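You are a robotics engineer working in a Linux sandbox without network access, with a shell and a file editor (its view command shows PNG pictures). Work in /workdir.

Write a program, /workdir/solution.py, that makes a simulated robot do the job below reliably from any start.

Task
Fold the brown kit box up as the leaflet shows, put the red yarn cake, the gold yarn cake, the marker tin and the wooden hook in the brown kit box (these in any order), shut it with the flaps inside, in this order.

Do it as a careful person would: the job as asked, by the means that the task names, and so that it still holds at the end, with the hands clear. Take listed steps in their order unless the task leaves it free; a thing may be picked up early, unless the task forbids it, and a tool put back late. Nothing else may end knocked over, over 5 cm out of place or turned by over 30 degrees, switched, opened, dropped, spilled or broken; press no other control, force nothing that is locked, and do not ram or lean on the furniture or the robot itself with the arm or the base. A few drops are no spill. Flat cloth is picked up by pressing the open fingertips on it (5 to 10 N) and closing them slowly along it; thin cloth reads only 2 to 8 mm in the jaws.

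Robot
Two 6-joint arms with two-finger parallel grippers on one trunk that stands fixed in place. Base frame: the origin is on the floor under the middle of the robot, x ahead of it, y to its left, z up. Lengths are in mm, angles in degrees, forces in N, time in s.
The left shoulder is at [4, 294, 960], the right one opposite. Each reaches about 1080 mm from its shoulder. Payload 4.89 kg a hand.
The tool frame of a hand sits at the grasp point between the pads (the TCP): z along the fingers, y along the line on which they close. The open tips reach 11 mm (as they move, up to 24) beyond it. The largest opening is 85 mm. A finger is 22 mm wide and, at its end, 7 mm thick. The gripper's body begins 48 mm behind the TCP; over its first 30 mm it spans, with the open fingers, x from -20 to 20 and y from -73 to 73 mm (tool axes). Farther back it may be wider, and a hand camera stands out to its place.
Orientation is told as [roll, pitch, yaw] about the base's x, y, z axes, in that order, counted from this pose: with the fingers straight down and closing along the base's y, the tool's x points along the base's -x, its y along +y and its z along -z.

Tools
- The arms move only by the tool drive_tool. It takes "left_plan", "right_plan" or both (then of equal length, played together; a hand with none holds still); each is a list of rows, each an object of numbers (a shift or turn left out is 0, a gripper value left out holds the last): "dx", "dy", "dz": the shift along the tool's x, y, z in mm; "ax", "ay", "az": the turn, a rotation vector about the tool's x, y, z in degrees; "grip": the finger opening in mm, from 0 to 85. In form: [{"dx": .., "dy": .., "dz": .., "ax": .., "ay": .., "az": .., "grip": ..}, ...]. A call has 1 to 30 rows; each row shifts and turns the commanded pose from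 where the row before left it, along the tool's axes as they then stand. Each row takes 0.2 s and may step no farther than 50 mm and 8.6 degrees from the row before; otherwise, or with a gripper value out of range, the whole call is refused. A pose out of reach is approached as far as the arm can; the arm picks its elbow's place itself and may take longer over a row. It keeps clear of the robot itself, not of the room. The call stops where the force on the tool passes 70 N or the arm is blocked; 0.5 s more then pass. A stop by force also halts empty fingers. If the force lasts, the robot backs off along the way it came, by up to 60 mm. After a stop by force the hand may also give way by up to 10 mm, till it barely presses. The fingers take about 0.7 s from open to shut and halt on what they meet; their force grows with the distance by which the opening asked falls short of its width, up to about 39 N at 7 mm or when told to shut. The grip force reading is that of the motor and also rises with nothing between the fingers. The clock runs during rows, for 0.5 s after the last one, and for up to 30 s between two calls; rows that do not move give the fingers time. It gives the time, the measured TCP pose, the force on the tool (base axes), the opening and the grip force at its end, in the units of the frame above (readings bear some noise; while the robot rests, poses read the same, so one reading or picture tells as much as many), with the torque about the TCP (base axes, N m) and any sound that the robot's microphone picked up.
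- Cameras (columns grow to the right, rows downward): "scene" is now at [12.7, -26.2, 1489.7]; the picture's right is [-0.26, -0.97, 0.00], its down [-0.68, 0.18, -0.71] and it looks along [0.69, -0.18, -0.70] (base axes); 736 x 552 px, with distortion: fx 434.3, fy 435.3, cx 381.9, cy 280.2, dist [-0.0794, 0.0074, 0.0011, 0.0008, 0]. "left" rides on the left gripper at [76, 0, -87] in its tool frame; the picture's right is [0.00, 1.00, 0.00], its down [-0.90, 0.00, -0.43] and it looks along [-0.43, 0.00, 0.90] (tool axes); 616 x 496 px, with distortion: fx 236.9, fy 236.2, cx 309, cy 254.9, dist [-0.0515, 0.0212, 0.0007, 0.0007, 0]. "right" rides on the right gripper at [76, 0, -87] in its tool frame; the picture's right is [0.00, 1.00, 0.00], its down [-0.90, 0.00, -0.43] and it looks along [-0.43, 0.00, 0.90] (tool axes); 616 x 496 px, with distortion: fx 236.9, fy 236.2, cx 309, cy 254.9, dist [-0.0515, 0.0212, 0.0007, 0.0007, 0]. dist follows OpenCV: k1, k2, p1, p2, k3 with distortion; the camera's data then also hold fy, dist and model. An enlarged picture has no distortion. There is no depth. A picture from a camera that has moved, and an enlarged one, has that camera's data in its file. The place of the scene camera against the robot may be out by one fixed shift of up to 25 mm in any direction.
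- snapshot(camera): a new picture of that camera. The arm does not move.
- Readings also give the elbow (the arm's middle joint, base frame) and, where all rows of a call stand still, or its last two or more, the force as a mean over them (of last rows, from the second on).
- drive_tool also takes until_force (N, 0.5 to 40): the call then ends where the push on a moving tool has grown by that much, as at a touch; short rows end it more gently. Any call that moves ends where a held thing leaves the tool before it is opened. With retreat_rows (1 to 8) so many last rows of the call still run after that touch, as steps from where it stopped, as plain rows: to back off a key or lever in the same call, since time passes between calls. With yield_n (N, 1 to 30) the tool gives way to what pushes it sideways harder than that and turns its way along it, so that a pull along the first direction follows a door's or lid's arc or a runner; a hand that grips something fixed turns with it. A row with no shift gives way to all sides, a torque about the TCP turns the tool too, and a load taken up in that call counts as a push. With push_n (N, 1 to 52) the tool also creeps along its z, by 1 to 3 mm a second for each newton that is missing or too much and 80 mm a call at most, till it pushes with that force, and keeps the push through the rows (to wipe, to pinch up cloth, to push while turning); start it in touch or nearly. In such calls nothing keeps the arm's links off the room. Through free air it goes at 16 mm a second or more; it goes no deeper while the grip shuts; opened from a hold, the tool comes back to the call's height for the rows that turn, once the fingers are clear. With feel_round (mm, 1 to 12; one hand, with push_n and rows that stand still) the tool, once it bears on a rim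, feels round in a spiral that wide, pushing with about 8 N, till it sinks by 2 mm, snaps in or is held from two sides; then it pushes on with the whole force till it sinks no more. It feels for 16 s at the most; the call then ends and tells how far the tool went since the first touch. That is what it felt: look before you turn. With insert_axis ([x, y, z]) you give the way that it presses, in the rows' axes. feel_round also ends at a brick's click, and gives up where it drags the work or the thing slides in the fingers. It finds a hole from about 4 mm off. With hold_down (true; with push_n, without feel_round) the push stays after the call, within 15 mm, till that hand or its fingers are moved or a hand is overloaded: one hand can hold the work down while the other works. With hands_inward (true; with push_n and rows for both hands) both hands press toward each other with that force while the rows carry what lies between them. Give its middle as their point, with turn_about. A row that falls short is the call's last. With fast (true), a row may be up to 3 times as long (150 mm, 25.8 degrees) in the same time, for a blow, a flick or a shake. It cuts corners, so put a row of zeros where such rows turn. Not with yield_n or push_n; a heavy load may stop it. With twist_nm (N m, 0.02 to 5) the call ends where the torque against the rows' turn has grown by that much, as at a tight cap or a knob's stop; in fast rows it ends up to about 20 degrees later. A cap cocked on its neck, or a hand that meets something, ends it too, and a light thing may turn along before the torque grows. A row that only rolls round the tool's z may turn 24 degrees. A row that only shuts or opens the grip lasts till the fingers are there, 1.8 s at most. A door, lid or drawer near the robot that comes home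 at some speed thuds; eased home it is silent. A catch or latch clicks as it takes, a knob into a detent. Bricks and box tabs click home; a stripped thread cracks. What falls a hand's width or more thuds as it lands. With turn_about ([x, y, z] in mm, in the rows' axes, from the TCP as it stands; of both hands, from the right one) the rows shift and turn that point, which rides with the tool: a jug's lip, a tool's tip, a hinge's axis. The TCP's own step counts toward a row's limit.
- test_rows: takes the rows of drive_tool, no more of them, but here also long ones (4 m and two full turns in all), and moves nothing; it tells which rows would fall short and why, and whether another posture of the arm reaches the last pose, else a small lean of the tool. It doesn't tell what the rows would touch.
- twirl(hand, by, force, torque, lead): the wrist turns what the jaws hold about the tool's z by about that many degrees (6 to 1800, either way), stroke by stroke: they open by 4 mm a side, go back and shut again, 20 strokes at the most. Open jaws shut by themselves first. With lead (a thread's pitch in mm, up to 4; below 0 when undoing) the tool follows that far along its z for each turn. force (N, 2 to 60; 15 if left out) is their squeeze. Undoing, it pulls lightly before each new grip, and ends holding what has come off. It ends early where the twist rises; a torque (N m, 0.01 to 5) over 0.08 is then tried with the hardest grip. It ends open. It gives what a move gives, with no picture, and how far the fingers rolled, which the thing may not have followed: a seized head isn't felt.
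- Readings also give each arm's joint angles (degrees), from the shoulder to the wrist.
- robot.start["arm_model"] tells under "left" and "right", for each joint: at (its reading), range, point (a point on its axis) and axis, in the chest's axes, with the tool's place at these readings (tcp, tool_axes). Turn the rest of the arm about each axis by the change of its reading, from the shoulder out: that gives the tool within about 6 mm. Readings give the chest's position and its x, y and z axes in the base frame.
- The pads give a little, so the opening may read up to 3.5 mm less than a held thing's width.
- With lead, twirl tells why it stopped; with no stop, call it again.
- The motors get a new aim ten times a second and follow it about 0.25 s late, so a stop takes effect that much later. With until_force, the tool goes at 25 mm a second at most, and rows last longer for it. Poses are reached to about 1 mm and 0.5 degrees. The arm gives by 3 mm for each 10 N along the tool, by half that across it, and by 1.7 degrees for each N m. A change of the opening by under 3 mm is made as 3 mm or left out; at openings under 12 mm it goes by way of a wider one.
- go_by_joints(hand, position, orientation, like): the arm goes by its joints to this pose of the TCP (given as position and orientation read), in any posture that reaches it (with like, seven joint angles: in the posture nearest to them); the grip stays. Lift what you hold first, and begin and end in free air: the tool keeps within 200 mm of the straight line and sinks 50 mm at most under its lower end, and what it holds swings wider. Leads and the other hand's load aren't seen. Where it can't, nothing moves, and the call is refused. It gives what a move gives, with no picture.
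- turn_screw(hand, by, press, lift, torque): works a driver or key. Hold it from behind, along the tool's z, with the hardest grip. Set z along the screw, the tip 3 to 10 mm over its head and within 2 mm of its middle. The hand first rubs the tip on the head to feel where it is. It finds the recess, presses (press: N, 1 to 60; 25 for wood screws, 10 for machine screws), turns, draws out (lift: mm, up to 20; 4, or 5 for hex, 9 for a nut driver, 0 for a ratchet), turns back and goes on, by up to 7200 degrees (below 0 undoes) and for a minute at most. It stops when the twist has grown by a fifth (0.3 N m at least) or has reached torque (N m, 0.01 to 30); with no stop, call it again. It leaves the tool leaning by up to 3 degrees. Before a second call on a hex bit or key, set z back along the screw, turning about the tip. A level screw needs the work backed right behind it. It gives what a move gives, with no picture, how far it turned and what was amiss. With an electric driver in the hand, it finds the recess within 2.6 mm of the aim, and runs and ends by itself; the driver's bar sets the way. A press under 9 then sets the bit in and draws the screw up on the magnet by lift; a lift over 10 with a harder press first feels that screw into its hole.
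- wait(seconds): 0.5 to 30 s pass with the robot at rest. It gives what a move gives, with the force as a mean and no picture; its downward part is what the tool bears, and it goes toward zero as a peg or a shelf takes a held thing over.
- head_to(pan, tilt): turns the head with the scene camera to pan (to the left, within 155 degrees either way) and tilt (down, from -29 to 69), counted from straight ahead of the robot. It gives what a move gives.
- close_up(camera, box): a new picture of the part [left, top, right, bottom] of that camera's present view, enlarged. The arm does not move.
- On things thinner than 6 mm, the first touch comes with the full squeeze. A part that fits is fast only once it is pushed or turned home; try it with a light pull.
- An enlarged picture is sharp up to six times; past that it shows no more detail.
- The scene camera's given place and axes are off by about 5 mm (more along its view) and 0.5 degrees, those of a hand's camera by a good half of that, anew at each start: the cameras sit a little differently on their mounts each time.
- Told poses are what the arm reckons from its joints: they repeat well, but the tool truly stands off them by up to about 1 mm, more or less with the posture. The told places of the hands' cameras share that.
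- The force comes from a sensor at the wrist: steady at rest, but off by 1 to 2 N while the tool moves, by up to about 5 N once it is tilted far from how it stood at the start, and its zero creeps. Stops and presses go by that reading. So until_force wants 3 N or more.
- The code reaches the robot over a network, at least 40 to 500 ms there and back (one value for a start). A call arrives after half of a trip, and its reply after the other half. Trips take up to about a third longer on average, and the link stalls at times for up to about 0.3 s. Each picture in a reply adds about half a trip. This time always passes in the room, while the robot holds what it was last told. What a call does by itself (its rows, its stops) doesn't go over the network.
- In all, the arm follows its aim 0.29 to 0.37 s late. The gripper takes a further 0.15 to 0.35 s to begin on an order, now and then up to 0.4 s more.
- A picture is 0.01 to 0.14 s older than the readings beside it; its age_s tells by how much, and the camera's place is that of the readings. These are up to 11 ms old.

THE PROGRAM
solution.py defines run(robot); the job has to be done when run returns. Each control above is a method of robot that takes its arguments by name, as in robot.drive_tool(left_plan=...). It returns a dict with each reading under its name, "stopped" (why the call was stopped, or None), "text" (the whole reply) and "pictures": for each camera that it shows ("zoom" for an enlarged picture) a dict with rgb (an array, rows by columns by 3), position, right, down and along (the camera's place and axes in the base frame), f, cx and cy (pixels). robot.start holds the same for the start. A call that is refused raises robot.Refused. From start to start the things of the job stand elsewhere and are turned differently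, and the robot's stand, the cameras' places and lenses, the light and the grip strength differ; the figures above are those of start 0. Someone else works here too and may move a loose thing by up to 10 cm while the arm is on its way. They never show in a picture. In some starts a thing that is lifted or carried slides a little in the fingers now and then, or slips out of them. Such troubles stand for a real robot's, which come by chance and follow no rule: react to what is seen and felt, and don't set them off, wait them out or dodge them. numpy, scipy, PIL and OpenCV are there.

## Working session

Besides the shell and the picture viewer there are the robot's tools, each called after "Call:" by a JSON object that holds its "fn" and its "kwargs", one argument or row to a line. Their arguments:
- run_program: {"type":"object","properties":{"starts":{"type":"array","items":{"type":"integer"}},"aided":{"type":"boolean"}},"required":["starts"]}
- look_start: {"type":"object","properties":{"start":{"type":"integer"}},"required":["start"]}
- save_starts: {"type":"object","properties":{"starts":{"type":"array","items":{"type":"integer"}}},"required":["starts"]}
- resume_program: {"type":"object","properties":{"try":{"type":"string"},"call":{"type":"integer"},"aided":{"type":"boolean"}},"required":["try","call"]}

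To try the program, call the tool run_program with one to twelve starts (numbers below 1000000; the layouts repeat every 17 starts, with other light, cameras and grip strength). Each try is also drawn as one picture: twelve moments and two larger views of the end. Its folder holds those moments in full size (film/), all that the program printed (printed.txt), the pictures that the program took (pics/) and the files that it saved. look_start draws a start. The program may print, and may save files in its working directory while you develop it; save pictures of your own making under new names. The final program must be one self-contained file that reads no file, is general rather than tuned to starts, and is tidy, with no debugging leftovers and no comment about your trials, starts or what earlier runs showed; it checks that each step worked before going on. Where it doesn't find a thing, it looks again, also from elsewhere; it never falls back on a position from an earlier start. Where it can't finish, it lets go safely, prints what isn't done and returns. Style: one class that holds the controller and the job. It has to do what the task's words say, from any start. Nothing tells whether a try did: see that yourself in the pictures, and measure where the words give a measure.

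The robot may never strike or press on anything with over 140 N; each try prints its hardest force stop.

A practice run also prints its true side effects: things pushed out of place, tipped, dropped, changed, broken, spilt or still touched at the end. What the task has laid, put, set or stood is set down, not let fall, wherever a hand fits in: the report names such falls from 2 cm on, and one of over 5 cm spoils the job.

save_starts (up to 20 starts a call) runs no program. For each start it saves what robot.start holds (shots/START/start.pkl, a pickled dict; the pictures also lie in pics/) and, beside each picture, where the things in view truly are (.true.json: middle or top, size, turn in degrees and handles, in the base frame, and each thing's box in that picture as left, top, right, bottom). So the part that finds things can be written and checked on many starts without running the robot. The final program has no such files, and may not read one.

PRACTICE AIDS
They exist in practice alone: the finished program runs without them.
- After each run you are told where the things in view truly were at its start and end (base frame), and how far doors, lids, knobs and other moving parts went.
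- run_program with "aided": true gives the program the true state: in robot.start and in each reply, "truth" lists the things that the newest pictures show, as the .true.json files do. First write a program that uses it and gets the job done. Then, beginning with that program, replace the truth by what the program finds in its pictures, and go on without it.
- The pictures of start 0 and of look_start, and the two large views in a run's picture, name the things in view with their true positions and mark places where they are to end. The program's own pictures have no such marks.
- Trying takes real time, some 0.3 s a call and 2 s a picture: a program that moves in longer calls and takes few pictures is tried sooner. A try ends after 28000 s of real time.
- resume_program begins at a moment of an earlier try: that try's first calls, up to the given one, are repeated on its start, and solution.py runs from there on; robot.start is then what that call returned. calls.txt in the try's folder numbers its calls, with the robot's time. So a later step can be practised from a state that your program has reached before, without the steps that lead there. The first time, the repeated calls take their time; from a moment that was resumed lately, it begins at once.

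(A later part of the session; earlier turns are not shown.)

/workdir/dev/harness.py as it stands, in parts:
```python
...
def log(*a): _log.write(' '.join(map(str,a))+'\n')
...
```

```bash
cd /workdir; cat src/e_pack.py src/f_shut.py src/z_job.py; cat dev/harness.py
```

```text
    # ---------------------------------------------------------------- the things in the pictures

    def colour_map(self, view, low, high, height):
        """A plan of part of the table with the name of the nearest known colour at each point."""
        bare, _ = self.plan_view(view, 'tints', self.table_corner + (20, -950), self.table_corner + (470, -380), 5)
        bare = bare[~np.isnan(bare[..., 0])]
        warmth = bare @ (1, -1)
        table = np.median(bare[warmth <= np.percentile(warmth, 60)], 0)
        tints, points = self.plan_view(view, 'tints', low, high, 1, height)
        tints = np.nan_to_num(cv2.GaussianBlur(tints - table, (0, 0), 1.2))
        known = {**OTHER_TINTS, **{name: item.tint for name, item in ITEMS.items()}}
        nearest = np.argmin([np.linalg.norm(tints - tint, axis=2) for tint in known.values()], 0)
        return np.array(list(known))[nearest], points

    def spot(self, view, name, low, high, near):
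        """The middle and the heading of a thing that has this one's colour and size, or None."""
        item = ITEMS[name]
        colours, points = self.colour_map(view, low, high, item.height / 2)
        mask = cv2.morphologyEx((colours == name).astype(np.uint8), cv2.MORPH_CLOSE, np.ones((3, 3)))
        mask = cv2.morphologyEx(mask, cv2.MORPH_OPEN, cv2.getStructuringElement(cv2.MORPH_ELLIPSE, (7, 7)))
        found = []
        for contour in cv2.findContours(mask, cv2.RETR_EXTERNAL, cv2.CHAIN_APPROX_NONE)[0]:
            moments = cv2.moments(cv2.convexHull(contour))
            middle = points[0, 0] + vec(moments['m01'], moments['m10'], 0) / moments['m00']
            sight = middle - view['position']
            smear = item.height * math.hypot(*sight[:2]) / abs(sight[2])
            width, length = sorted(cv2.minAreaRect(contour)[1])
            if (0.75 * item.width - 2 < width < item.width + 10 + smear / 2
                    and 0.8 * item.length < length < item.length + 12 + 1.2 * smear
                    and cv2.contourArea(contour) > 0.65 * width * length):
                heading = math.degrees(math.atan2(2 * moments['mu11'], moments['mu02'] - moments['mu20'])) / 2
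                found.append((middle, heading))
        return min(found, key=lambda thing: np.linalg.norm(thing[0][:2] - near), default=None)

    def shank_side(self, view, middle, heading):
        """+1 if the hook's shank leaves its handle along the heading, -1 if at the other end."""
        along, across = turn(Z, heading)[:, :2].T
        strength = {}
        for side in (1, -1):
            reach = side * (ITEMS['wooden hook'].length / 2 + np.arange(8, HOOK_SHANK - 10))
            grid = middle + reach[:, None, None] * along + np.arange(-11, 12)[:, None] * across
            light = self.sample(view, 'light', self.rays(view, grid))
            ridge = light[:, 4:-4] - (light[:, :-8] + light[:, 8:]) / 2
            strength[side] = np.median(np.abs(np.nan_to_num(ridge)).max(1))
        return max(strength, key=strength.get)

    def look_down(self, name, at, span):
        """Looks for a thing round a point with the right hand's camera."""
        self.call('wait', seconds=0.5)
        view = self.picture('right')
        return view, self.spot(view, name, at[:2] - span, at[:2] + span, at[:2])

    def find_item(self, name):
        """Where a thing lies on the table. Looks with the scene camera first, then from above."""
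        self.rest(*HANDS)
        for depth, width in ((490, 950), (620, 1200)):
            low, high = self.table_corner + (0, -width), self.table_corner + (depth, -320)
            corners = np.array([(x, y, self.table_z) for x in (low[0], high[0]) for y in (low[1], high[1])])
            found = self.spot(self.close_up(corners, 0), name, low, high, self.place[:2])
            if found:
                return found[0]
        for x, y in ((100, -480), (100, -750), (300, -750), (300, -480), (280, -250)):
            at = vec(*(self.table_corner + (x, y)), self.table_z + 240)
            self.move('right', *self.over('right', (at, attitude(), 85), 200))
            _, found = self.look_down(name, at, 230)
            if found:
                return found[0]
        raise Setback(f'the {name} was not found')

    # ---------------------------------------------------------------- packing

    @staticmethod
    def reaching(at, yaw=None):
        """The right hand's axes over a point; it tips about its closing line to reach far ones."""
        out = at[:2] - RIGHT_ARM_BASE
        if yaw is None:
            yaw = math.degrees(math.atan2(out[1], out[0]))
        ahead = turn(Z, yaw)[:, 0]
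        lean = np.clip((np.linalg.norm(out) - UPRIGHT_REACH) / 4, 0, 32) * (ahead[:2] @ out) / np.linalg.norm(out)
        return attitude(yaw, lean, -ahead)

    def roomiest_yaw(self, view, item, middle):
        """The yaw at which the open fingers are farthest from whatever lies round a round thing."""
        colours, points = self.colour_map(view, middle[:2] - 90, middle[:2] + 90, item.height / 2)
        others = (points - middle)[colours != 'table']
        others = others[np.linalg.norm(others, axis=1) > item.width / 2 + 14]
        far = np.linalg.norm(middle[:2] - RIGHT_ARM_BASE) > UPRIGHT_REACH

        def room(yaw):
            finger = turn(Z, yaw)[:, 1] * (item.width / 2 + 20)
            return min(np.linalg.norm(others - side * finger, axis=1).min(initial=28) for side in (1, -1))

        return max(range(-20, 41, 10) if far else range(-75, 91, 15), key=lambda yaw: room(yaw) - abs(yaw) / 50)

    def pick(self, name, middle):
        """Takes a thing from near a point. Returns the hand's yaw and the thing's foot in the
        tool frame, or None if the thing is not between the fingers."""
        hand, item = 'right', ITEMS[name]
        axes = self.reaching(middle)
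        self.move(hand, *self.over(hand, (middle - 125 * axes[:, 2], axes, 85), 120))
        view, found = self.look_down(name, middle, 150)
        if not found:
            return None
        middle, heading = found
        foot = grasp = middle * (1, 1, 0) + self.table_z * Z
        if item.length > item.width:
            yaw = heading
            shank = self.shank_side(view, middle, heading) * turn(Z, heading)[:, 0]
            foot, grasp = foot + shank * HOOK_SHANK / 2, foot + shank * HOOK_SHANK / 4
        else:
            yaw = self.roomiest_yaw(view, item, middle)
        axes, opening = self.reaching(grasp, yaw), item.width + 22
        tip = grasp + Z * (item.hold + abs(axes[2, 0]) * PAD_WIDTH / 2) + 4 * axes[:, 2] * (1, 1, 0)
        position = tip - axes @ fingertip(item.width)
        self.settle(hand, (position + 45 * Z, axes, opening))
        blocked = self.move(hand, (position, axes, opening), step=5, until_force=5)
        if not blocked:
            self.grip(hand, item.width - 7)
            if abs(self.reading['right_grip_width'] - item.width) < 5:
                self.holding = name
                return yaw, (foot - position) @ axes
            self.grip(hand, opening)
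        self.move(hand, self.shifted(hand, 90 * Z))
        return None

    def carry(self, *poses, **options):
        """Moves the thing in the right hand. Returns whether it is still there."""
        if self.move('right', *poses, **options) == 'slip' or self.reading['right_grip_width'] < ITEMS[self.holding].width - 5.5:
            self.holding = None
        return self.holding is not None

    def put(self, name, yaw, foot):
        """Carries the thing in the right hand low over the table and sets it down in its slot."""
        hand, item = 'right', ITEMS[name]
        (u, v), picked, opening = item.slot, self.aim[hand][1], self.opening[hand]
        axes = turn(Z, item.yaw - yaw) @ picked

        def at(v, height, axes=axes):
            return self.pose((u, v, height), axes, foot, opening)

        if not self.carry(self.shifted(hand, 44 * Z), at(-230, 44, self.frame.T @ picked), at(-190, 44)):
            return
        self.locate()
        if not self.carry(at(-150, 44), at(-125, WALL + 13), at(v, WALL + 13), at(v, WALL + 13)):
            return
        self.carry(at(v, CARD - 6), step=5, until_force=3)
        self.let_go()

    def let_go(self):
        """Opens the right hand just enough to free what it has set down, and lifts it clear."""
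        if self.holding:
            self.grip('right', ITEMS[self.holding].width + 10)
            self.holding = None
        self.move('right', self.shifted('right', 10 * Z), self.shifted('right', 70 * Z), step=15)

    def in_box(self, name):
        """Where a thing lies in the box, in the box frame, or None."""
        self.move('right', *self.over('right', self.pose((-25, -10, 125), attitude(), opening=85), 120))
        _, found = self.look_down(name, self.to_base((0, 0, 0)), 95)
        return found and (self.to_box(found[0]),)

    def pack(self, name):
        for _ in range(5):
            grasp = self.pick(name, self.find_item(name))
            if grasp:
                self.put(name, *grasp)
                self.in_box(name)
                self.packed.append(name)
                return
        raise Setback(f'the {name} could not be put into the box')

    def pack_items(self):
        for name in ITEMS:
            if name not in self.packed:
                self.pack(name)
    # ---------------------------------------------------------------- shutting

    def behind_lid(self, back, lid, reach, lean, opening, gap=0):
        """The left hand's pose with its front finger on the outside of the lid."""
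        axes = attitude(0, lean)
        spot = self.on_lid(back, lid, reach, CARD / 2 + gap)
        normal = self.on_lid(back, lid, reach, 1) - self.on_lid(back, lid, reach, 0)
        tip = fingertip(opening, y=-opening / 2)
        corners = [tip, tip - (0, PAD_DEPTH, 0), tip - (0, 2 * PAD_DEPTH, PAD_DEPTH)]
        return self.pose(spot, axes, min(corners, key=lambda corner: axes @ corner @ normal), opening)

    def astride(self, ajar):
        """The left hand's pose with one finger behind the back wall and the other on the lid."""
        opening, heel, reach = 76, vec(0, 79, 40), 70
        for _ in range(8):
            chord = self.on_lid(90, 90 - ajar, reach) - heel
            reach += opening - np.linalg.norm(chord)
        lean = math.degrees(math.atan2(chord[2], -chord[1]))
        return self.pose(heel, attitude(0, lean), fingertip(opening, y=opening / 2), opening)

    def follow(self, hand, *poses, **options):
        """Goes through poses while the other hand has the box between its fingers. That counts as
        a grip, and the robot halts whenever one of them comes off; such halts mean nothing here."""
        for pose in poses:
            for _ in range(4):
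                if self.move(hand, pose, **options) != 'slip':
                    break

    def shut_lid(self):
        """The left hand brings the lid down and backs the box while the right tucks the flap in."""
        self.locate()
        self.pin('right', vec(0, -78, WALL), attitude(90, 40, -V), 15, fingertip(x=-5))
        self.locate()
        ready = self.behind_lid(30, 0, 110, 70, 0, gap=15)
        self.approach('left', (ready[0] + self.frame @ (100 * V), *ready[1:]))
        self.move('left', ready, *[self.behind_lid(*stage) for stage in (
            (45, 4, 105, 68, 0), (60, 8, 100, 60, 0), (75, 12, 90, 55, 0), (90, 18, 85, 50, 0),
            (90, 30, 80, 45, 20), (90, 42, 75, 40, 45), (90, 54, 72, 38, 76))], step=15)
        self.follow('left', self.astride(28), step=6)
        edge, upright = fingertip(x=-PAD_WIDTH / 2), attitude(90, 5, -V)
        self.follow('right', self.shifted('right', vec(0, -8, 6)), self.shifted('right', vec(0, -38, 16)))
        self.settle('right', self.pose((0, -108, 84), upright, edge))
        self.follow('right', *[self.pose((0, v, z), upright, edge) for v, z in ((-84, 81), (-76, 73), (-68, 66), (-61, 61))], step=6)
        self.follow('left', *map(self.astride, (22, 17, 12)), step=5, swing=2)
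        self.follow('right', self.pose((0, -72, 63), upright, edge), self.pose((0, -130, 110), upright, edge))
        self.follow('left', *map(self.astride, (6, -0.5)), step=5, swing=2)
        self.call('wait', seconds=3)
        self.follow('left', self.shifted('left', vec(0, 4, 4)), self.shifted('left', vec(0, 20, 35)))
        self.rest('left', 'right')
        self.folds.update({'back wall': 89, 'lid': 91, 'flap': 90})
        self.locate()

    # ---------------------------------------------------------------- the job

    def steps(self):
        return [self.find_blank, self.square_up, self.calibrate, self.fold_sides, self.fold_ears,
                self.lock_front, self.crease_lid, self.raise_lid, self.pack_items, self.shut_lid]

    def run(self):
        for step in self.steps():
            step()


def run(robot):
    KitPacker(robot).run()


# ======== development harness
import pickle, base64, traceback, sys as _sys
np.set_printoptions(precision=1, suppress=True, linewidth=250)
_log=open('log.txt','w',buffering=1)
def log(*a): _log.write(' '.join(map(str,a))+'\n')
SH={'left side':'LS','right side':'RS','left front ear':'LF','right front ear':'RF','left back ear':'LB','right back ear':'RB','front wall':'FW','wall top':'WT','inner wall':'IW','back wall':'BW','lid':'LID','lid flap':'FL','left lid wing':'LW','right lid wing':'RW'}
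KEEP=('aim','opening','pinning','place','folds','table_z','table_corner','camera_fix','sounds','packed')
class Dev(KitPacker):
    n=0
    def __init__(s,robot):
        s.T={}; s.ALL={}; s.shown={}; super().__init__(robot)
    def caller(s):
        f=_sys._getframe(2); o=[]
        while f:
            if f.f_code.co_name not in ('call','drive','move','run','stage','<module>','pause','follow','wrap') and f.f_code.co_filename==Dev.caller.__code__.co_filename: o.append(f.f_code.co_name)
            f=f.f_back
        return '<'.join(o[:2])
    def call(s,control,**k):
        s.n+=1; r=super().call(control,**k); ch=''
        if r.get('truth'): s.ALL=dict(enumerate(r['truth']))
        for t in r.get('truth') or []:
            s.T[t['name']]=t; key=SH.get(t['name'][14:])
            if key and abs(s.shown.get(key,0)-t['now'])>=1.5: s.shown[key]=t['now']; ch+=f" {key}={t['now']:.0f}"
        o=f"{s.n} {s.caller()}"
        if control=='drive_tool':
            for h in HANDS:
                if h+'_plan' in k:
                    g=s.reading[h+'_grip_width']
                    o+=f" {h[0].upper()}{s.where(h,fingertip(g))} F{s.force(h)}"+(f" g{g:.0f}" if g>1 else '')
        else: o+=' '+control
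        if r.get('stopped'): o+=' STOP '+('touch' if 'as much as' in r['stopped'] else r['stopped'][:70])
        if r.get('heard'): o+=f" HEARD {r['heard']}"
        log(o+ch); return r
    def fit(s,views,reaches,cameras=()):
        p=s.place.copy(); q=super().fit(views,reaches,cameras); b=s.T.get('brown kit box')
        log(f"  FIT {q:.2f} place{s.place} moved{s.place-p}",f"err{s.place-vec(*b['centre'][:2],b['yaw'])}" if b else '',*[f'{c}{s.camera_fix[c]}' for c in cameras])
        s.note('fit',dict(share=q,shots=[(v['camera'],v['shot']) for v in views[:1]],before=p)); return q
    def as_view(s,camera,shot): return dict(KitPacker.as_view(camera,shot),shot=dict(shot))
    def spot(s,view,name,low,high,near):
        r=super().spot(view,name,low,high,near); c=[t for t in s.ALL.values() if t['name'][-4:]==name[-4:]]
        o=f'  SPOT {view["camera"]} {name} '
        if r:
            o+=f'{r[0][:2]} box{s.to_box(r[0])[:2]} h{r[1]:.0f}'
            if c: t=min(c,key=lambda t:np.linalg.norm(r[0]-t['centre'])); o+=f" err{(r[0]-t['centre'])[:2]}"+(f" yaw{t['yaw']}" if 'hook' in name else '')
        log(o); s.note('spot',dict(share=float(bool(r)),shots=[(view['camera'],view['shot'])],args=(name,low,high,near))); return r
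    def note(s,kind,extra):
        with open('notes.pkl','ab') as f: pickle.dump(dict(kind=kind,n=s.n,who=s.caller(),T=s.T,shown=s.shown,**{k:getattr(s,k,None) for k in KEEP},**extra),f)
    def stage(s,step):
        st={k:getattr(s,k) for k in KEEP if hasattr(s,k)}; st['n']=s.n; st['shown']=s.shown
        pickle.dump(st,open(f'state_{step.__name__}.pkl','wb')); log(f"== {step.__name__} call {s.n} t={s.reading['t']:.0f}",' '.join(f'{k}={v:.0f}' for k,v in s.shown.items()))
        step()
def run(robot):
    d=Dev(robot); steps=d.steps(); names=[x.__name__ for x in steps]
    if STATE:
        for k,v in pickle.loads(base64.b64decode(STATE)).items(): setattr(d,k,v)
        d.overview=d.picture('scene')
        if d.table_corner is None: d.table_corner=vec(549,358)
    try:
        for x in steps[names.index(FIRST) if FIRST else 0:names.index(LAST)+1 if LAST else None]: d.stage(x)
        d.stage(lambda:None)
    except Exception:
        log('FAILED',traceback.format_exc()[-900:]); print(traceback.format_exc()[-300:])
        try: d.box_view()
        except Exception: pass
def _snap(s,at=(0,0,40),r=130):
    s.close_up(s.to_base([vec(*at)+r*vec(i,j,0)*.8 for i in(-1,1) for j in(-1,1)]),0); log('  SNAP',s.n+1)
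Dev.snap=_snap
```

```bash
cd /workdir; ./mk; cat lg; cat pr; ls runs | tail -5
```

```text
#!/bin/bash
cd /workdir; ./pr $2 | grep -vE "settle<|approach<|rest<|picture<|  *\^|~~|push<raise|wait$|File \"|^ *$" | cut -c1-150 | sed -n "/== ${1:-}/,\$p"
#!/bin/bash
# pr [run-number]  -> log without blanks
cd /workdir; if [ -n "$1" ]; then d=$(ls -d runs/$(printf %03d $1)_*); else d=$(ls -d runs/* | sort -V | tail -1); fi; echo $d
sed 's/  */ /g; s/\[ /[/g; s/ \]/]/g' $d/log.txt
041_start1
042_start1
043_start1
044_start1
045_start1
```

Call:
{"fn": "run_program", "kwargs": {
  "starts": [0,2,3,4],
  "aided": true
}}

```text
start 0: the program ran to its end; ended at 629 s after 298 calls; force stops 0; side effects: kit yarn red is still touched; picture: runs/046_start0/film.png
truly, at the start (base frame, mm): brown kit box middle [763.0, 13.0, 741.0], turned -21.0 degrees; yarn cake middle [643.0, -374.0, 756.0], turned 25.0 degrees; brown kit box inside top [764.0, 14.0, 743.0], turned -21.0 degrees; yarn cake middle [705.0, -465.0, 756.0], turned -159.0 degrees; marker tin middle [850.0, -469.0, 749.0], turned -123.0 degrees; wooden hook middle [761.0, -231.0, 748.0], turned 21.0 degrees; brown kit box left side middle [649.0, 57.0, 741.0], turned to 0.0 degrees (shut 90.0, open 0.0); brown kit box left front ear middle [612.0, -38.0, 741.0], turned to -0.0 degrees (shut 90.0, open 0.0); brown kit box left back ear middle [687.0, 152.0, 741.0], turned to 0.0 degrees (shut 90.0, open 0.0); brown kit box front wall middle [726.0, -83.0, 741.0], turned to -0.0 degrees (shut 90.0, open 0.0); brown kit box wall top middle [715.0, -110.0, 741.0], turned to -0.0 degrees (shut 90.0, open 0.0); brown kit box inner wall middle [705.0, -136.0, 741.0], turned to -0.0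 degrees (shut 90.0, open 0.0); brown kit box back wall middle [800.0, 108.0, 741.0], turned to -0.0 degrees (shut 90.0, open 0.0); brown kit box left lid wing middle [733.0, 242.0, 741.0], turned to 0.0 degrees (shut 90.0, open 0.0); brown kit box lid middle [836.0, 198.0, 741.0], turned to 0.0 degrees (shut 90.0, open 0.0)
truly, at the end (base frame, mm): brown kit box middle [670.0, 58.0, 741.0], turned 0.0 degrees; yarn cake middle [619.0, -121.0, 799.0], turned 25.0 degrees; brown kit box inside top [670.0, 60.0, 743.0], turned 0.0 degrees; yarn cake middle [705.0, -465.0, 756.0], turned -159.0 degrees; marker tin middle [669.0, 43.0, 752.0], turned -32.0 degrees; wooden hook middle [761.0, -231.0, 748.0], turned 21.0 degrees; brown kit box wall top middle [670.0, -49.0, 785.0], turned to 35.3 degrees (shut 90.0, open 0.0); brown kit box inner wall middle [670.0, -27.0, 799.0], turned to 67.3 degrees (shut 90.0, open 0.0); brown kit box front wall middle [670.0, -34.0, 762.0], turned to 52.5 degrees (shut 90.0, open 0.0); brown kit box left front ear middle [599.0, -15.0, 771.0], turned to 89.5 degrees (shut 90.0, open 0.0); brown kit box right front ear middle [742.0, -14.0, 771.0], turned to 91.7 degrees (shut 90.0, open 0.0); brown kit box left side middle [570.0, 58.0, 767.0], turned to 82.0 degrees (shut 90.0, open 0.0); brown kit box right side middle [770.0, 59.0, 767.0], turned to 80.9 degrees (shut 90.0, open 0.0); brown kit box left back ear middle [598.0, 131.0, 771.0], turned to 90.1 degrees (shut 90.0, open 0.0); brown kit box right back ear middle [742.0, 131.0, 771.0], turned to 91.1 degrees (shut 90.0, open 0.0); brown kit box back wall middle [669.0, 154.0, 759.0], turned to 41.8 degrees (shut 90.0, open 0.0)
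truly, parts that move: brown kit box left side turns from 90 (shut) to 0 (open) degrees: 0 at the start, 0 to 142.5 on the way, 82 at the end; brown kit box left front ear turns from 90 (shut) to 0 (open) degrees: -0 at the start, -17.4 to 159.9 on the way, 89.5 at the end; brown kit box left back ear turns from 90 (shut) to 0 (open) degrees: 0 at the start, -17.4 to 160.5 on the way, 90.1 at the end; brown kit box front wall turns from 90 (shut) to 0 (open) degrees: -0 at the start, -0.1 to 92.2 on the way, 52.5 at the end; brown kit box wall top turns from 90 (shut) to 0 (open) degrees: -0 at the start, -0.3 to 64.1 on the way, 35.3 at the end; brown kit box inner wall turns from 90 (shut) to 0 (open) degrees: -0 at the start, -0 to 119.3 on the way, 67.3 at the end; brown kit box back wall turns from 90 (shut) to 0 (open) degrees: -0 at the start, -0.1 to 92.6 on the way, 41.8 at the end; brown kit box left lid wing turns from 90 (shut) to 0 (open) degrees: 0 at the start, 0 to 170.8 on the way, 98 at the end
on.py", line 890, in pack
    self.put(name, *grasp)
    ~~~~~~~~^^^^^^^^^^^^^^
  File "solution.py", line 867, in put
    self.locate()
    ~~~~~~~~~~~^^
  File "solution.py", line 433, in locate
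    raise Setback('the box cannot be seen clearly')
<run_path>.Setback: the box cannot be seen clearly

start 2: the program ran to its end; ended at 790 s after 356 calls; force stops 0; side effects: kit box lid is still touched; picture: runs/046_start2/film.png
truly, at the start (base frame, mm): brown kit box middle [779.0, -62.0, 741.0], turned 16.0 degrees; yarn cake middle [998.0, -277.0, 756.0], turned 168.0 degrees; brown kit box inside top [778.0, -61.0, 743.0], turned 16.0 degrees; yarn cake middle [820.0, -305.0, 756.0], turned 38.0 degrees; marker tin middle [687.0, -291.0, 749.0], turned -176.0 degrees; wooden hook middle [708.0, -481.0, 748.0], turned -87.0 degrees; brown kit box left lid wing middle [617.0, 102.0, 741.0], turned to 0.0 degrees (shut 90.0, open 0.0); brown kit box left back ear middle [634.0, 3.0, 741.0], turned to 0.0 degrees (shut 90.0, open 0.0); brown kit box lid middle [725.0, 129.0, 741.0], turned to 0.0 degrees (shut 90.0, open 0.0); brown kit box lid flap middle [700.0, 218.0, 741.0], turned to 0.0 degrees (shut 90.0, open 0.0); brown kit box back wall middle [751.0, 36.0, 741.0], turned to -0.0 degrees (shut 90.0, open 0.0); brown kit box left side middle [661.0, -95.0, 741.0], turned to 0.0 degrees (shut 90.0, open 0.0); brown kit box left front ear middle [689.0, -194.0, 741.0], turned to -0.0 degrees (shut 90.0, open 0.0); brown kit box right lid wing middle [831.0, 163.0, 741.0], turned to 0.0 degrees (shut 90.0, open 0.0); brown kit box right back ear middle [869.0, 68.0, 741.0], turned to 0.0 degrees (shut 90.0, open 0.0); brown kit box inner wall middle [822.0, -216.0, 741.0], turned to -0.0 degrees (shut 90.0, open 0.0)
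truly, at the end (base frame, mm): brown kit box middle [721.0, 112.0, 741.0], turned 0.0 degrees; yarn cake middle [661.0, 93.0, 759.0], turned 170.0 degrees; brown kit box inside top [721.0, 114.0, 743.0], turned 0.0 degrees; yarn cake middle [768.0, 96.0, 759.0], turned 39.0 degrees; marker tin middle [719.0, 80.0, 752.0], turned -81.0 degrees; wooden hook middle [721.0, 148.0, 751.0], turned 0.0 degrees; brown kit box lid middle [721.0, 126.0, 827.0], turned to 60.3 degrees (shut 90.0, open 0.0); brown kit box back wall middle [721.0, 189.0, 767.0], turned to 90.5 degrees (shut 90.0, open 0.0); brown kit box lid flap middle [721.0, 46.0, 851.0], turned to 62.4 degrees (shut 90.0, open 0.0); brown kit box wall top middle [721.0, 39.0, 793.0], turned to 88.4 degrees (shut 90.0, open 0.0); brown kit box front wall middle [721.0, 35.0, 767.0], turned to 89.4 degrees (shut 90.0, open 0.0); brown kit box inner wall middle [721.0, 43.0, 768.0], turned to 90.8 degrees (shut 90.0, open 0.0); brown kit box right back ear middle [789.0, 185.0, 767.0], turned to 92.0 degrees (shut 90.0, open 0.0); brown kit box left back ear middle [652.0, 185.0, 767.0], turned to 90.8 degrees (shut 90.0, open 0.0); brown kit box left lid wing middle [632.0, 114.0, 812.0], turned to 98.6 degrees (shut 90.0, open 0.0); brown kit box left front ear middle [653.0, 39.0, 767.0], turned to 89.6 degrees (shut 90.0, open 0.0)
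truly, parts that move: brown kit box left lid wing turns from 90 (shut) to 0 (open) degrees: 0 at the start, 0 to 171.4 on the way, 98.6 at the end; brown kit box left back ear turns from 90 (shut) to 0 (open) degrees: 0 at the start, -16.8 to 161.9 on the way, 90.8 at the end; brown kit box lid turns from 90 (shut) to 0 (open) degrees: 0 at the start, -0.2 to 60.7 on the way, 60.3 at the end; brown kit box lid flap turns from 90 (shut) to 0 (open) degrees: 0 at the start, 0 to 113.6 on the way, 62.4 at the end; brown kit box back wall turns from 90 (shut) to 0 (open) degrees: -0 at the start, -0.1 to 90.5 on the way, 90.5 at the end; brown kit box left side turns from 90 (shut) to 0 (open) degrees: 0 at the start, 0 to 142.3 on the way, 89.1 at the end; brown kit box left front ear turns from 90 (shut) to 0 (open) degrees: -0 at the start, -16.9 to 161 on the way, 89.6 at the end; brown kit box right lid wing turns from 90 (shut) to 0 (open) degrees: 0 at the start, 0 to 170.5 on the way, 98 at the end
1, in shut_lid
    self.settle('right', self.pose((0, -108, 84), upright, edge))
    ~~~~~~~~~~~^^^^^^^^^^^^^^^^^^^^^^^^^^^^^^^^^^^^^^^^^^^^^^^^^^
  File "solution.py", line 215, in settle
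    raise Setback(f'the {hand} arm cannot reach a pose')
<run_path>.Setback: the right arm cannot reach a pose

start 3: the program ran to its end; ended at 775 s after 361 calls; force stops 0; side effects: none; picture: runs/046_start3/film.png
truly, at the start (base frame, mm): brown kit box middle [831.0, -56.0, 741.0], turned 22.0 degrees; yarn cake middle [694.0, -236.0, 756.0], turned 94.0 degrees; brown kit box inside top [830.0, -54.0, 743.0], turned 22.0 degrees; yarn cake middle [868.0, -400.0, 756.0], turned -169.0 degrees; marker tin middle [892.0, -308.0, 749.0], turned 63.0 degrees; wooden hook middle [786.0, -367.0, 748.0], turned 80.0 degrees; brown kit box left lid wing middle [651.0, 89.0, 741.0], turned to 0.0 degrees (shut 90.0, open 0.0); brown kit box left back ear middle [679.0, -8.0, 741.0], turned to 0.0 degrees (shut 90.0, open 0.0); brown kit box lid middle [755.0, 129.0, 741.0], turned to 0.0 degrees (shut 90.0, open 0.0); brown kit box left side middle [718.0, -102.0, 741.0], turned to 0.0 degrees (shut 90.0, open 0.0); brown kit box back wall middle [792.0, 39.0, 741.0], turned to -0.0 degrees (shut 90.0, open 0.0); brown kit box lid flap middle [720.0, 214.0, 741.0], turned to 0.0 degrees (shut 90.0, open 0.0); brown kit box right lid wing middle [857.0, 174.0, 741.0], turned to 0.0 degrees (shut 90.0, open 0.0); brown kit box left front ear middle [757.0, -197.0, 741.0], turned to -0.0 degrees (shut 90.0, open 0.0); brown kit box right back ear middle [905.0, 85.0, 741.0], turned to 0.0 degrees (shut 90.0, open 0.0); brown kit box front wall middle [870.0, -150.0, 741.0], turned to -0.0 degrees (shut 90.0, open 0.0)
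truly, at the end (base frame, mm): brown kit box middle [671.0, 104.0, 741.0], turned 0.0 degrees; brown kit box inside top [671.0, 106.0, 743.0], turned 0.0 degrees; brown kit box left back ear middle [602.0, 178.0, 767.0], turned to 89.4 degrees (shut 90.0, open 0.0); crown band middle [686.0, -695.0, 774.0], turned -90.0 degrees
truly, parts that move: brown kit box left lid wing turns from 90 (shut) to 0 (open) degrees: 0 at the start, 0 to 171.1 on the way, 98.1 at the end; brown kit box left back ear turns from 90 (shut) to 0 (open) degrees: 0 at the start, -12.9 to 162.9 on the way, 89.4 at the end; brown kit box lid turns from 90 (shut) to 0 (open) degrees: 0 at the start, -0.2 to 92.1 on the way, 92.1 at the end; brown kit box left side turns from 90 (shut) to 0 (open) degrees: 0 at the start, -0.1 to 140.8 on the way, 89.2 at the end; brown kit box back wall turns from 90 (shut) to 0 (open) degrees: -0 at the start, -0.1 to 90.5 on the way, 87.6 at the end; brown kit box lid flap turns from 90 (shut) to 0 (open) degrees: 0 at the start, 0 to 111.7 on the way, 87.6 at the end; brown kit box right lid wing turns from 90 (shut) to 0 (open) degrees: 0 at the start, 0 to 172 on the way, 98.6 at the end; brown kit box left front ear turns from 90 (shut) to 0 (open) degrees: -0 at the start, -12.9 to 162.6 on the way, 89.6 at the end

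start 4: the program ran to its end; ended at 869 s after 351 calls; force stops 0; side effects: none; picture: runs/046_start4/film.png
truly, at the start (base frame, mm): brown kit box middle [758.0, -175.0, 741.0], turned 21.0 degrees; yarn cake middle [715.0, -472.0, 756.0], turned 114.0 degrees; brown kit box inside top [757.0, -174.0, 743.0], turned 21.0 degrees; yarn cake middle [656.0, -395.0, 756.0], turned 104.0 degrees; marker tin middle [617.0, -505.0, 749.0], turned 123.0 degrees; wooden hook middle [807.0, -528.0, 748.0], turned -95.0 degrees; brown kit box left lid wing middle [582.0, -25.0, 741.0], turned to 0.0 degrees (shut 90.0, open 0.0); brown kit box left back ear middle [608.0, -123.0, 741.0], turned to 0.0 degrees (shut 90.0, open 0.0); brown kit box lid middle [688.0, 11.0, 741.0], turned to 0.0 degrees (shut 90.0, open 0.0); brown kit box back wall middle [722.0, -80.0, 741.0], turned to -0.0 degrees (shut 90.0, open 0.0); brown kit box lid flap middle [655.0, 98.0, 741.0], turned to 0.0 degrees (shut 90.0, open 0.0); brown kit box left side middle [644.0, -218.0, 741.0], turned to 0.0 degrees (shut 90.0, open 0.0); brown kit box left front ear middle [680.0, -314.0, 741.0], turned to -0.0 degrees (shut 90.0, open 0.0); brown kit box right lid wing middle [791.0, 54.0, 741.0], turned to 0.0 degrees (shut 90.0, open 0.0); brown kit box right back ear middle [836.0, -37.0, 741.0], turned to 0.0 degrees (shut 90.0, open 0.0)
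truly, at the end (base frame, mm): brown kit box middle [668.0, -3.0, 741.0], turned 0.0 degrees; brown kit box inside top [668.0, -2.0, 743.0], turned 0.0 degrees
truly, parts that move: brown kit box left lid wing turns from 90 (shut) to 0 (open) degrees: 0 at the start, 0 to 171.9 on the way, 99.3 at the end; brown kit box left back ear turns from 90 (shut) to 0 (open) degrees: 0 at the start, -14 to 163 on the way, 89.4 at the end; brown kit box lid turns from 90 (shut) to 0 (open) degrees: 0 at the start, -0.2 to 92.3 on the way, 92.3 at the end; brown kit box back wall turns from 90 (shut) to 0 (open) degrees: -0 at the start, -0.1 to 90.6 on the way, 87.7 at the end; brown kit box lid flap turns from 90 (shut) to 0 (open) degrees: 0 at the start, -0.1 to 110.4 on the way, 87.4 at the end; brown kit box left side turns from 90 (shut) to 0 (open) degrees: 0 at the start, 0 to 141.4 on the way, 89.2 at the end; brown kit box left front ear turns from 90 (shut) to 0 (open) degrees: -0 at the start, -14 to 160.8 on the way, 89.6 at the end; brown kit box right lid wing turns from 90 (shut) to 0 (open) degrees: 0 at the start, 0 to 169.2 on the way, 97.8 at the end
```

```bash
cd /workdir; cat > pr <<'EOF'
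#!/bin/bash
# pr [run-number[_start]]  -> log without blanks
cd /workdir; if [ -n "$1" ]; then r=${1%%_*}; s=${1#*_}; if [ "$r" = "$1" ]; then d=$(ls -d runs/$(printf %03d $r)_* | head -1); else d=runs/$(printf %03d $r)_start$s; fi; else d=$(ls -d runs/* | sort -V | tail -1); fi; echo $d
sed 's/  */ /g; s/\[ /[/g; s/ \]/]/g' $d/log.txt
EOF
./lg lock_front 46_0 | sed -n '1,/== crease_lid/p'; for s in 0 2 3 4; do echo; ./pr 46_$s | grep -E "^==|HEARD|STOP [^t]" | cut -c1-170; done
```

```text
== lock_front call 151 t=328 LS=82 LF=90 LB=90 RS=81 RF=92 RB=91
 FIT 0.69 place[671.6 57.4 0.1] moved[0.5 0.1 0.1] err[1.6 0.4 0.1]
157 touch_down<raise_front R[-1.2 -204.8 1.7] F[0.7 -0. 1.8] g40 STOP touch
158 raise_front<lock_front R[-1.3 -199.7 1.7] F[-0.4 -0.9 1.6] g40
161 raise_front<lock_front R[-1.7 -194. 13.6] F[-1.3 -7.1 1.5] g40
162 raise_front<lock_front R[1.1 -194.7 14.3] F[-1.1 -9.5 0.7] g40
168 raise_front<lock_front R[-0.6 -96.3 105.1] F[-1.2 -1.4 1.1] g40 FW=80
169 raise_front<lock_front R[-0.7 -150.9 110.] F[-0.9 -0.3 0.2] g40 IW=1 WT=1 FW=37
173 roll_front<lock_front R[0.2 -91.7 89.9] F[-0.1 -1.6 0.9] IW=4 WT=5 FW=85
174 roll_front<lock_front R[0.3 -39.6 64.9] F[-1.9 -1.7 7.4] IW=15 WT=58 FW=92 RF=104 LF=105
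175 roll_front<lock_front R[0.3 -46.6 64.5] F[-0.6 -0.4 6.2] g14
176 roll_front<lock_front R[-0.1 -53.3 64.5] F[-0.5 -0.5 6.3] g27 WT=60
177 roll_front<lock_front R[0.2 -59.3 63.8] F[-0.5 -0.8 6.] g40
178 roll_front<lock_front R[0.4 -58.1 25.8] F[-0.9 -0.2 8.3] g42 IW=78 WT=64 FW=90 RF=93 LF=93 RS=87 LS=87
179 roll_front<lock_front R[0.4 -62. 23.3] F[-1.2 -0.4 1.9] g31 STOP stopped in row 3 (right hand): the held thing left the tool; the comma IW=82
180 roll_front<lock_front R[0.3 -66.6 23.] F[-0.1 -1.2 2.9] g22 IW=95 RF=90 LF=90
181 roll_front<lock_front R[0.5 -68.7 22.7] F[2.1 1.8 1.1] g18 IW=102 FW=89
182 roll_front<lock_front R[0.3 -70.8 21.7] F[0.2 3.1 0.5] g13 IW=110
183 roll_front<lock_front R[0. -65.3 22.5] F[-1.5 1.2 2.5] g28 IW=96 WT=56
184 roll_front<lock_front R[0.2 -64.9 9.7] F[0. 1.5 1.7] g28 IW=101 WT=58
185 roll_front<lock_front R[-0.4 -68.3 7.8] F[1.7 1.9 1.5] g18 STOP stopped in row 3 (right hand): the held thing left the tool; the comma IW=110
186 roll_front<lock_front R[-0.4 -71.4 7.5] F[-1.6 -2.4 -2.1] g12 IW=117 WT=60
187 roll_front<lock_front R[-0.4 -72.5 7.6] F[-2.3 -3. 0.1] g9 IW=119 FW=90
188 roll_front<lock_front R[0.4 -71.4 10.] F[0. 1.1 1.6] g30 IW=109 WT=56
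192 touch_down<roll_front R[0.4 -72.9 60.3] F[-0.4 0. 0.5] STOP touch IW=75 WT=37
193 push<roll_front R[0.5 -72. 59.5] F[-0.5 0.1 8.1]
194 push<roll_front R[0.4 -71.1 52.7] F[-6.1 -2.1 29.8] IW=82 WT=40 RF=95 LF=93 LS=90 RS=90
 FIT 0.43 place[670.1 57.5 -0.1] moved[-1.5 0.1 -0.2] err[0.1 -0.5 -0.1]
== crease_lid call 196 t=414 LS=82 LF=90 LB=90 RS=81 RF=92 RB=91 IW=67 WT=40 FW=52

== find_blank call 0 t=0 
== square_up call 5 t=7 
== calibrate call 45 t=99 
== fold_sides call 58 t=117 
== fold_ears call 107 t=227 LS=82 LF=-5 LB=-5 RS=81 RF=-1 RB=-1
== lock_front call 151 t=328 LS=82 LF=90 LB=90 RS=81 RF=92 RB=91
179 roll_front<lock_front R[0.4 -62. 23.3] F[-1.2 -0.4 1.9] g31 STOP stopped in row 3 (right hand): the held thing left the tool; the comma IW=82
185 roll_front<lock_front R[-0.4 -68.3 7.8] F[1.7 1.9 1.5] g18 STOP stopped in row 3 (right hand): the held thing left the tool; the comma IW=110
== crease_lid call 196 t=414 LS=82 LF=90 LB=90 RS=81 RF=92 RB=91 IW=67 WT=40 FW=52
== raise_lid call 251 t=529 LS=82 LF=90 LB=90 RS=81 RF=92 RB=91 IW=67 WT=40 FW=52 FL=60 LW=98 RW=99
== pack_items call 267 t=571 LS=82 LF=90 LB=90 RS=81 RF=92 RB=91 IW=67 WT=35 FW=49 FL=60 LW=98 RW=99 LID=0 BW=42

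== find_blank call 0 t=0 
== square_up call 5 t=8 
== calibrate call 45 t=107 
== fold_sides call 58 t=126 
== fold_ears call 96 t=216 LS=82 LF=-4 LB=-4 RS=80 RF=-1 RB=-1
== lock_front call 140 t=323 LS=82 LF=91 LB=91 RS=80 RF=91 RB=92
181 touch_down<roll_front R[0.6 -72.7 55.] F[-0.7 0.6 1.5] STOP touch HEARD click, click WT=81 IW=98
== crease_lid call 185 t=415 LS=89 LF=91 LB=91 RS=89 RF=91 RB=92 IW=91 WT=88 FW=90
== raise_lid call 241 t=539 LS=89 LF=91 LB=91 RS=89 RF=91 RB=92 IW=91 WT=88 FW=90 FL=63 LW=99 RW=98
== pack_items call 257 t=583 LS=89 LF=91 LB=91 RS=89 RF=91 RB=92 IW=91 WT=88 FW=90 FL=63 LW=99 RW=98 LID=6 BW=42
== shut_lid call 339 t=752 LS=89 LF=91 LB=91 RS=89 RF=91 RB=92 IW=91 WT=88 FW=90 FL=63 LW=99 RW=98 LID=6 BW=42

== find_blank call 0 t=0 
== square_up call 5 t=8 
== calibrate call 35 t=78 
== fold_sides call 48 t=98 
== fold_ears call 86 t=184 LS=81 LF=-1 LB=-1 RS=81 RF=-1 RB=-1
== lock_front call 130 t=288 LS=82 LF=93 LB=92 RS=81 RF=90 RB=90
171 touch_down<roll_front R[0.1 -72.9 55.] F[-1.4 0.3 1.8] STOP touch HEARD click, click WT=81 IW=98
== crease_lid call 175 t=377 LS=90 LF=90 LB=92 RS=90 RF=91 RB=90 IW=90 WT=89 FW=90
== raise_lid call 231 t=499 LS=90 LF=90 LB=92 RS=90 RF=91 RB=90 IW=90 WT=89 FW=90 FL=61 LW=98 RW=99
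== pack_items call 247 t=544 LS=90 LF=90 LB=92 RS=90 RF=91 RB=90 IW=90 WT=89 FW=90 FL=61 LW=98 RW=99 LID=5 BW=42
== shut_lid call 327 t=708 LS=90 LF=90 LB=92 RS=90 RF=91 RB=90 IW=90 WT=89 FW=90 FL=61 LW=98 RW=99 LID=5 BW=42
== <lambda> call 361 t=775 LS=90 LF=90 LB=90 RS=90 RF=91 RB=90 IW=90 WT=89 FW=90 FL=88 LW=98 RW=99 LID=92 BW=86

== find_blank call 0 t=0 
== square_up call 5 t=9 
== calibrate call 34 t=86 
== fold_sides call 47 t=110 
== fold_ears call 85 t=212 LS=82 LF=-1 LB=-1 RS=80 RF=-1 RB=-1
== lock_front call 129 t=332 LS=82 LF=92 LB=93 RS=81 RF=93 RB=93
157 roll_front<lock_front R[1.1 -60.6 24.7] F[-1.3 0.6 1.9] g33 STOP stopped in row 3 (right hand): the held thing left the tool; the comma IW=42
159 roll_front<lock_front R[0.1 -67.7 22.6] F[-2.2 1.7 2.3] g20 STOP stopped in row 3 (right hand): the held thing left the tool; the comma WT=97 IW=63 FW=89 RF=90 LF=90
170 touch_down<roll_front R[-0.2 -73.8 55.3] F[-0.1 0. 0.3] STOP touch HEARD click, click WT=81 IW=98
== crease_lid call 174 t=435 LS=89 LF=90 LB=93 RS=89 RF=90 RB=93 IW=90 WT=89 FW=90
== raise_lid call 229 t=572 LS=89 LF=90 LB=93 RS=89 RF=90 RB=93 IW=90 WT=89 FW=90 FL=62 LW=100 RW=98
== pack_items call 245 t=619 LS=89 LF=90 LB=93 RS=89 RF=90 RB=93 IW=90 WT=89 FW=90 FL=62 LW=100 RW=98 LID=5 BW=42
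== shut_lid call 316 t=788 LS=89 LF=90 LB=93 RS=89 RF=90 RB=93 IW=90 WT=89 FW=90 FL=62 LW=100 RW=98 LID=5 BW=42
341 shut_lid R[-0.3 -83. 62.5] F[0.2 -0.6 0.4] STOP stopped in row 1 (left hand): the held thing left the tool; the comman FL=92 LID=84 RB=91 LB=91
== <lambda> call 351 t=868 LS=89 LF=90 LB=91 RS=89 RF=90 RB=91 IW=90 WT=89 FW=90 FL=88 LW=100 RW=98 LID=92 BW=88
```

```bash
cd /workdir; for s in 2 3 4; do ./lg lock_front 46_$s | sed -n '1,/== crease_lid/p' | grep -E "roll_front"; echo; done; ./lg shut_lid 46_2
```

```text
162 roll_front<lock_front R[0.5 -91.2 90.5] F[0.4 -1.1 0.7] IW=4 WT=5 FW=84
163 roll_front<lock_front R[1. -39.4 65.6] F[-1. -1.5 6.4] IW=14 WT=57 FW=92 RF=106 LF=108
164 roll_front<lock_front R[0.8 -46.1 65.] F[-0.3 -0.1 5.5] g14 WT=59 LF=105
165 roll_front<lock_front R[0.7 -53.1 64.8] F[0. -0.6 3.9] g27 IW=13 WT=62 RS=82
166 roll_front<lock_front R[0.9 -58.8 64.4] F[0.8 0.1 3.9] g40
167 roll_front<lock_front R[0.6 -57. 26.8] F[-1.4 2.2 6.3] g43 WT=99 IW=37 FW=91 RF=93 LF=93 RS=91 LS=91
168 roll_front<lock_front R[0.4 -60.7 25.3] F[-0.3 2. 3.2] g33 IW=43
169 roll_front<lock_front R[-0.2 -63.8 22.7] F[0.5 6.3 -0.3] g25 IW=54 RF=91 LF=91
170 roll_front<lock_front R[-0.4 -66. 22.6] F[-0.7 7.1 -0.4] g20 IW=62 FW=89
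171 roll_front<lock_front R[-0.3 -66.2 22.7] F[-0.7 12. -0.1] g20 WT=96
172 roll_front<lock_front R[0.2 -65.2 23.3] F[0.2 1.9 2.3] g29 IW=55
173 roll_front<lock_front R[0.2 -65. 10.4] F[0.5 2.2 2.5] g29 IW=62
174 roll_front<lock_front R[0.1 -64.8 10.] F[1.9 11.4 0.6] g23 IW=72 WT=90
175 roll_front<lock_front R[-0.2 -66.4 10.] F[0.1 9.2 1.4] g20 IW=85 WT=82
176 roll_front<lock_front R[-0.4 -71.7 10.2] F[-1.4 1.2 2.2] g9 IW=109 WT=71 RS=89 LS=89
177 roll_front<lock_front R[0.2 -72. 10.] F[-0.1 0.5 -0.1] g30 IW=100 WT=79
181 touch_down<roll_front R[0.6 -72.7 55.] F[-0.7 0.6 1.5] STOP touch HEARD click, click WT=81 IW=98
182 push<roll_front R[0.7 -72.7 54.5] F[-0.7 0.4 8.4]
183 push<roll_front R[1. -71.5 53.5] F[-5.4 -0.9 31.] WT=88 IW=91 FW=90

152 roll_front<lock_front R[0.8 -91.7 90.] F[0.6 -1.3 -0.2] IW=4 WT=5 FW=84
153 roll_front<lock_front R[0.5 -39.7 65.7] F[-0.8 -2. 8.1] IW=16 WT=57 FW=92 RF=105 LF=106
154 roll_front<lock_front R[0.4 -47.3 64.2] F[-1.5 -1.3 4.6] g14 WT=60
155 roll_front<lock_front R[0.2 -53.3 64.1] F[0.2 -0.7 4.6] g28
156 roll_front<lock_front R[0.2 -60. 64.] F[-1.5 -0.5 4.3] g41 IW=13 WT=62
157 roll_front<lock_front R[0.3 -57.9 25.7] F[-1.4 2.9 6.4] g43 WT=99 IW=40 FW=91 LF=93 RF=93 LS=92 RS=92
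158 roll_front<lock_front R[0.6 -61.6 24.4] F[-1. 1. 3.] g32 WT=97 IW=45
159 roll_front<lock_front R[0.2 -64.2 22.7] F[1.5 5. 0.5] g25 IW=54 LF=91 RF=91
160 roll_front<lock_front R[-0.1 -66.9 22.2] F[1.5 6.3 0.8] g21 IW=62 FW=89 LF=90
161 roll_front<lock_front R[-0.3 -67.8 22.4] F[0.3 12.8 0.8] g20 WT=94 IW=67
162 roll_front<lock_front R[0. -66.5 22.7] F[-0.4 1.2 3.2] g28 IW=58
163 roll_front<lock_front R[0.1 -66.3 9.7] F[-0.2 1.5 2.9] g28 IW=63 WT=96 LS=90 RS=90
164 roll_front<lock_front R[0.2 -66.4 9.5] F[0.9 9.6 1.5] g22 IW=75 WT=88
165 roll_front<lock_front R[0. -68.8 9.9] F[-0.9 5.8 0.9] g18 IW=92 WT=77
166 roll_front<lock_front R[0. -72.9 10.] F[-1.1 1.3 1.2] g9 IW=110 WT=70
167 roll_front<lock_front R[-0.1 -72.7 8.7] F[-0.2 -0.2 0.3] g30 IW=102 WT=77
171 touch_down<roll_front R[0.1 -72.9 55.] F[-1.4 0.3 1.8] STOP touch HEARD click, click WT=81 IW=98
172 push<roll_front R[0.2 -72.9 54.7] F[-0.4 -0.1 7.3]
173 push<roll_front R[0.4 -71.9 54.] F[-5.7 -1.2 29.8] WT=89 IW=90 FW=90

151 roll_front<lock_front R[-0. -91.6 90.] F[0.7 -1.7 -0.1] IW=4 WT=5 FW=85
152 roll_front<lock_front R[1. -39. 64.9] F[-0.6 -0.2 6.5] IW=14 WT=60 FW=92 RF=106 LF=106
153 roll_front<lock_front R[1. -46.4 64.5] F[-1. -0.5 5.5] g14
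154 roll_front<lock_front R[0.9 -52.5 64.7] F[0.4 -0.7 4.7] g27 WT=62 RS=82
155 roll_front<lock_front R[1. -59.2 63.4] F[1.1 -0.6 4.2] g40 IW=12 WT=65
156 roll_front<lock_front R[0.5 -57.5 26.6] F[-0.3 -0.3 7.8] g42 WT=98 IW=37 FW=91 RF=93 LF=93 RS=91 LS=91
157 roll_front<lock_front R[1.1 -60.6 24.7] F[-1.3 0.6 1.9] g33 STOP stopped in row 3 (right hand): the held thing left the tool; the comma IW=42
158 roll_front<lock_front R[0. -65.6 23.3] F[1.6 4.9 1.4] g23 IW=56 RF=91 LF=91
159 roll_front<lock_front R[0.1 -67.7 22.6] F[-2.2 1.7 2.3] g20 STOP stopped in row 3 (right hand): the held thing left the tool; the comma WT=97 IW=6
160 roll_front<lock_front R[0.2 -68.3 22.7] F[0.9 11.6 -0.3] g19 WT=92 IW=69
161 roll_front<lock_front R[0.3 -65.6 22.8] F[1.2 0.8 2.4] g28 IW=59 RS=89
162 roll_front<lock_front R[-0. -65.2 9.7] F[0. 1.3 2.7] g28 IW=62 WT=96
163 roll_front<lock_front R[0.1 -67.4 9.2] F[0.5 4.9 -0.4] g21 IW=81 WT=84 LS=89
164 roll_front<lock_front R[0.3 -70.1 9.3] F[2.8 1.1 -0.1] g15 IW=100 WT=73
165 roll_front<lock_front R[0.3 -73. 9.4] F[1.1 -2.4 0.6] g9 IW=109 WT=71
166 roll_front<lock_front R[-0.4 -72.1 8.9] F[0.3 0.1 0.3] g30 IW=102 WT=76
170 touch_down<roll_front R[-0.2 -73.8 55.3] F[-0.1 0. 0.3] STOP touch HEARD click, click WT=81 IW=98
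171 push<roll_front R[-0.1 -73.1 54.4] F[-1. -1.6 8.7]
172 push<roll_front R[-0.2 -72. 53.3] F[-8. -1.4 30.1] WT=89 IW=90 FW=90

== shut_lid call 339 t=752 LS=89 LF=91 LB=91 RS=89 RF=91 RB=92 IW=91 WT=88 FW=90 FL=63 LW=99 RW=98 LID=6 BW=42
 FIT 0.88 place[721. 107.6 0.1] moved[-0. 0. -0.1] err[0. -2.4 0.1]
345 touch_down<pin R[-0.4 -82.2 47.] F[0.2 -0.3 0.] STOP touch
346 push<pin R[-1.5 -81.5 20.2] F[-0.1 0.5 -0.6]
 FIT 0.82 place[721.1 111.8 0.] moved[0. 4.2 -0.] err[0.1 -1.2 0.]
351 shut_lid L[-0.5 49.6 74.3] F[1.1 -0. 3.1] g77 LID=53 BW=90
352 shut_lid L[-0.2 48.7 64.2] F[1.6 0.7 2.8] g76 LID=60
353 shut_lid R[-1.7 -93.3 10.9] F[-0.1 0.7 -0.6]
354 shut_lid R[-1.7 -123.4 20.8] F[-0.4 1. -0.4]
FAILED Traceback (most recent call last):
 for x in steps[names.index(FIRST) if FIRST else 0:names.index(LAST)+1 if LAST else None]: d.stage(x)
 step()
 self.settle('right', self.pose((0, -108, 84), upright, edge))
 raise Setback(f'the {hand} arm cannot reach a pose')
<run_path>.Setback: the right arm cannot reach a pose
```

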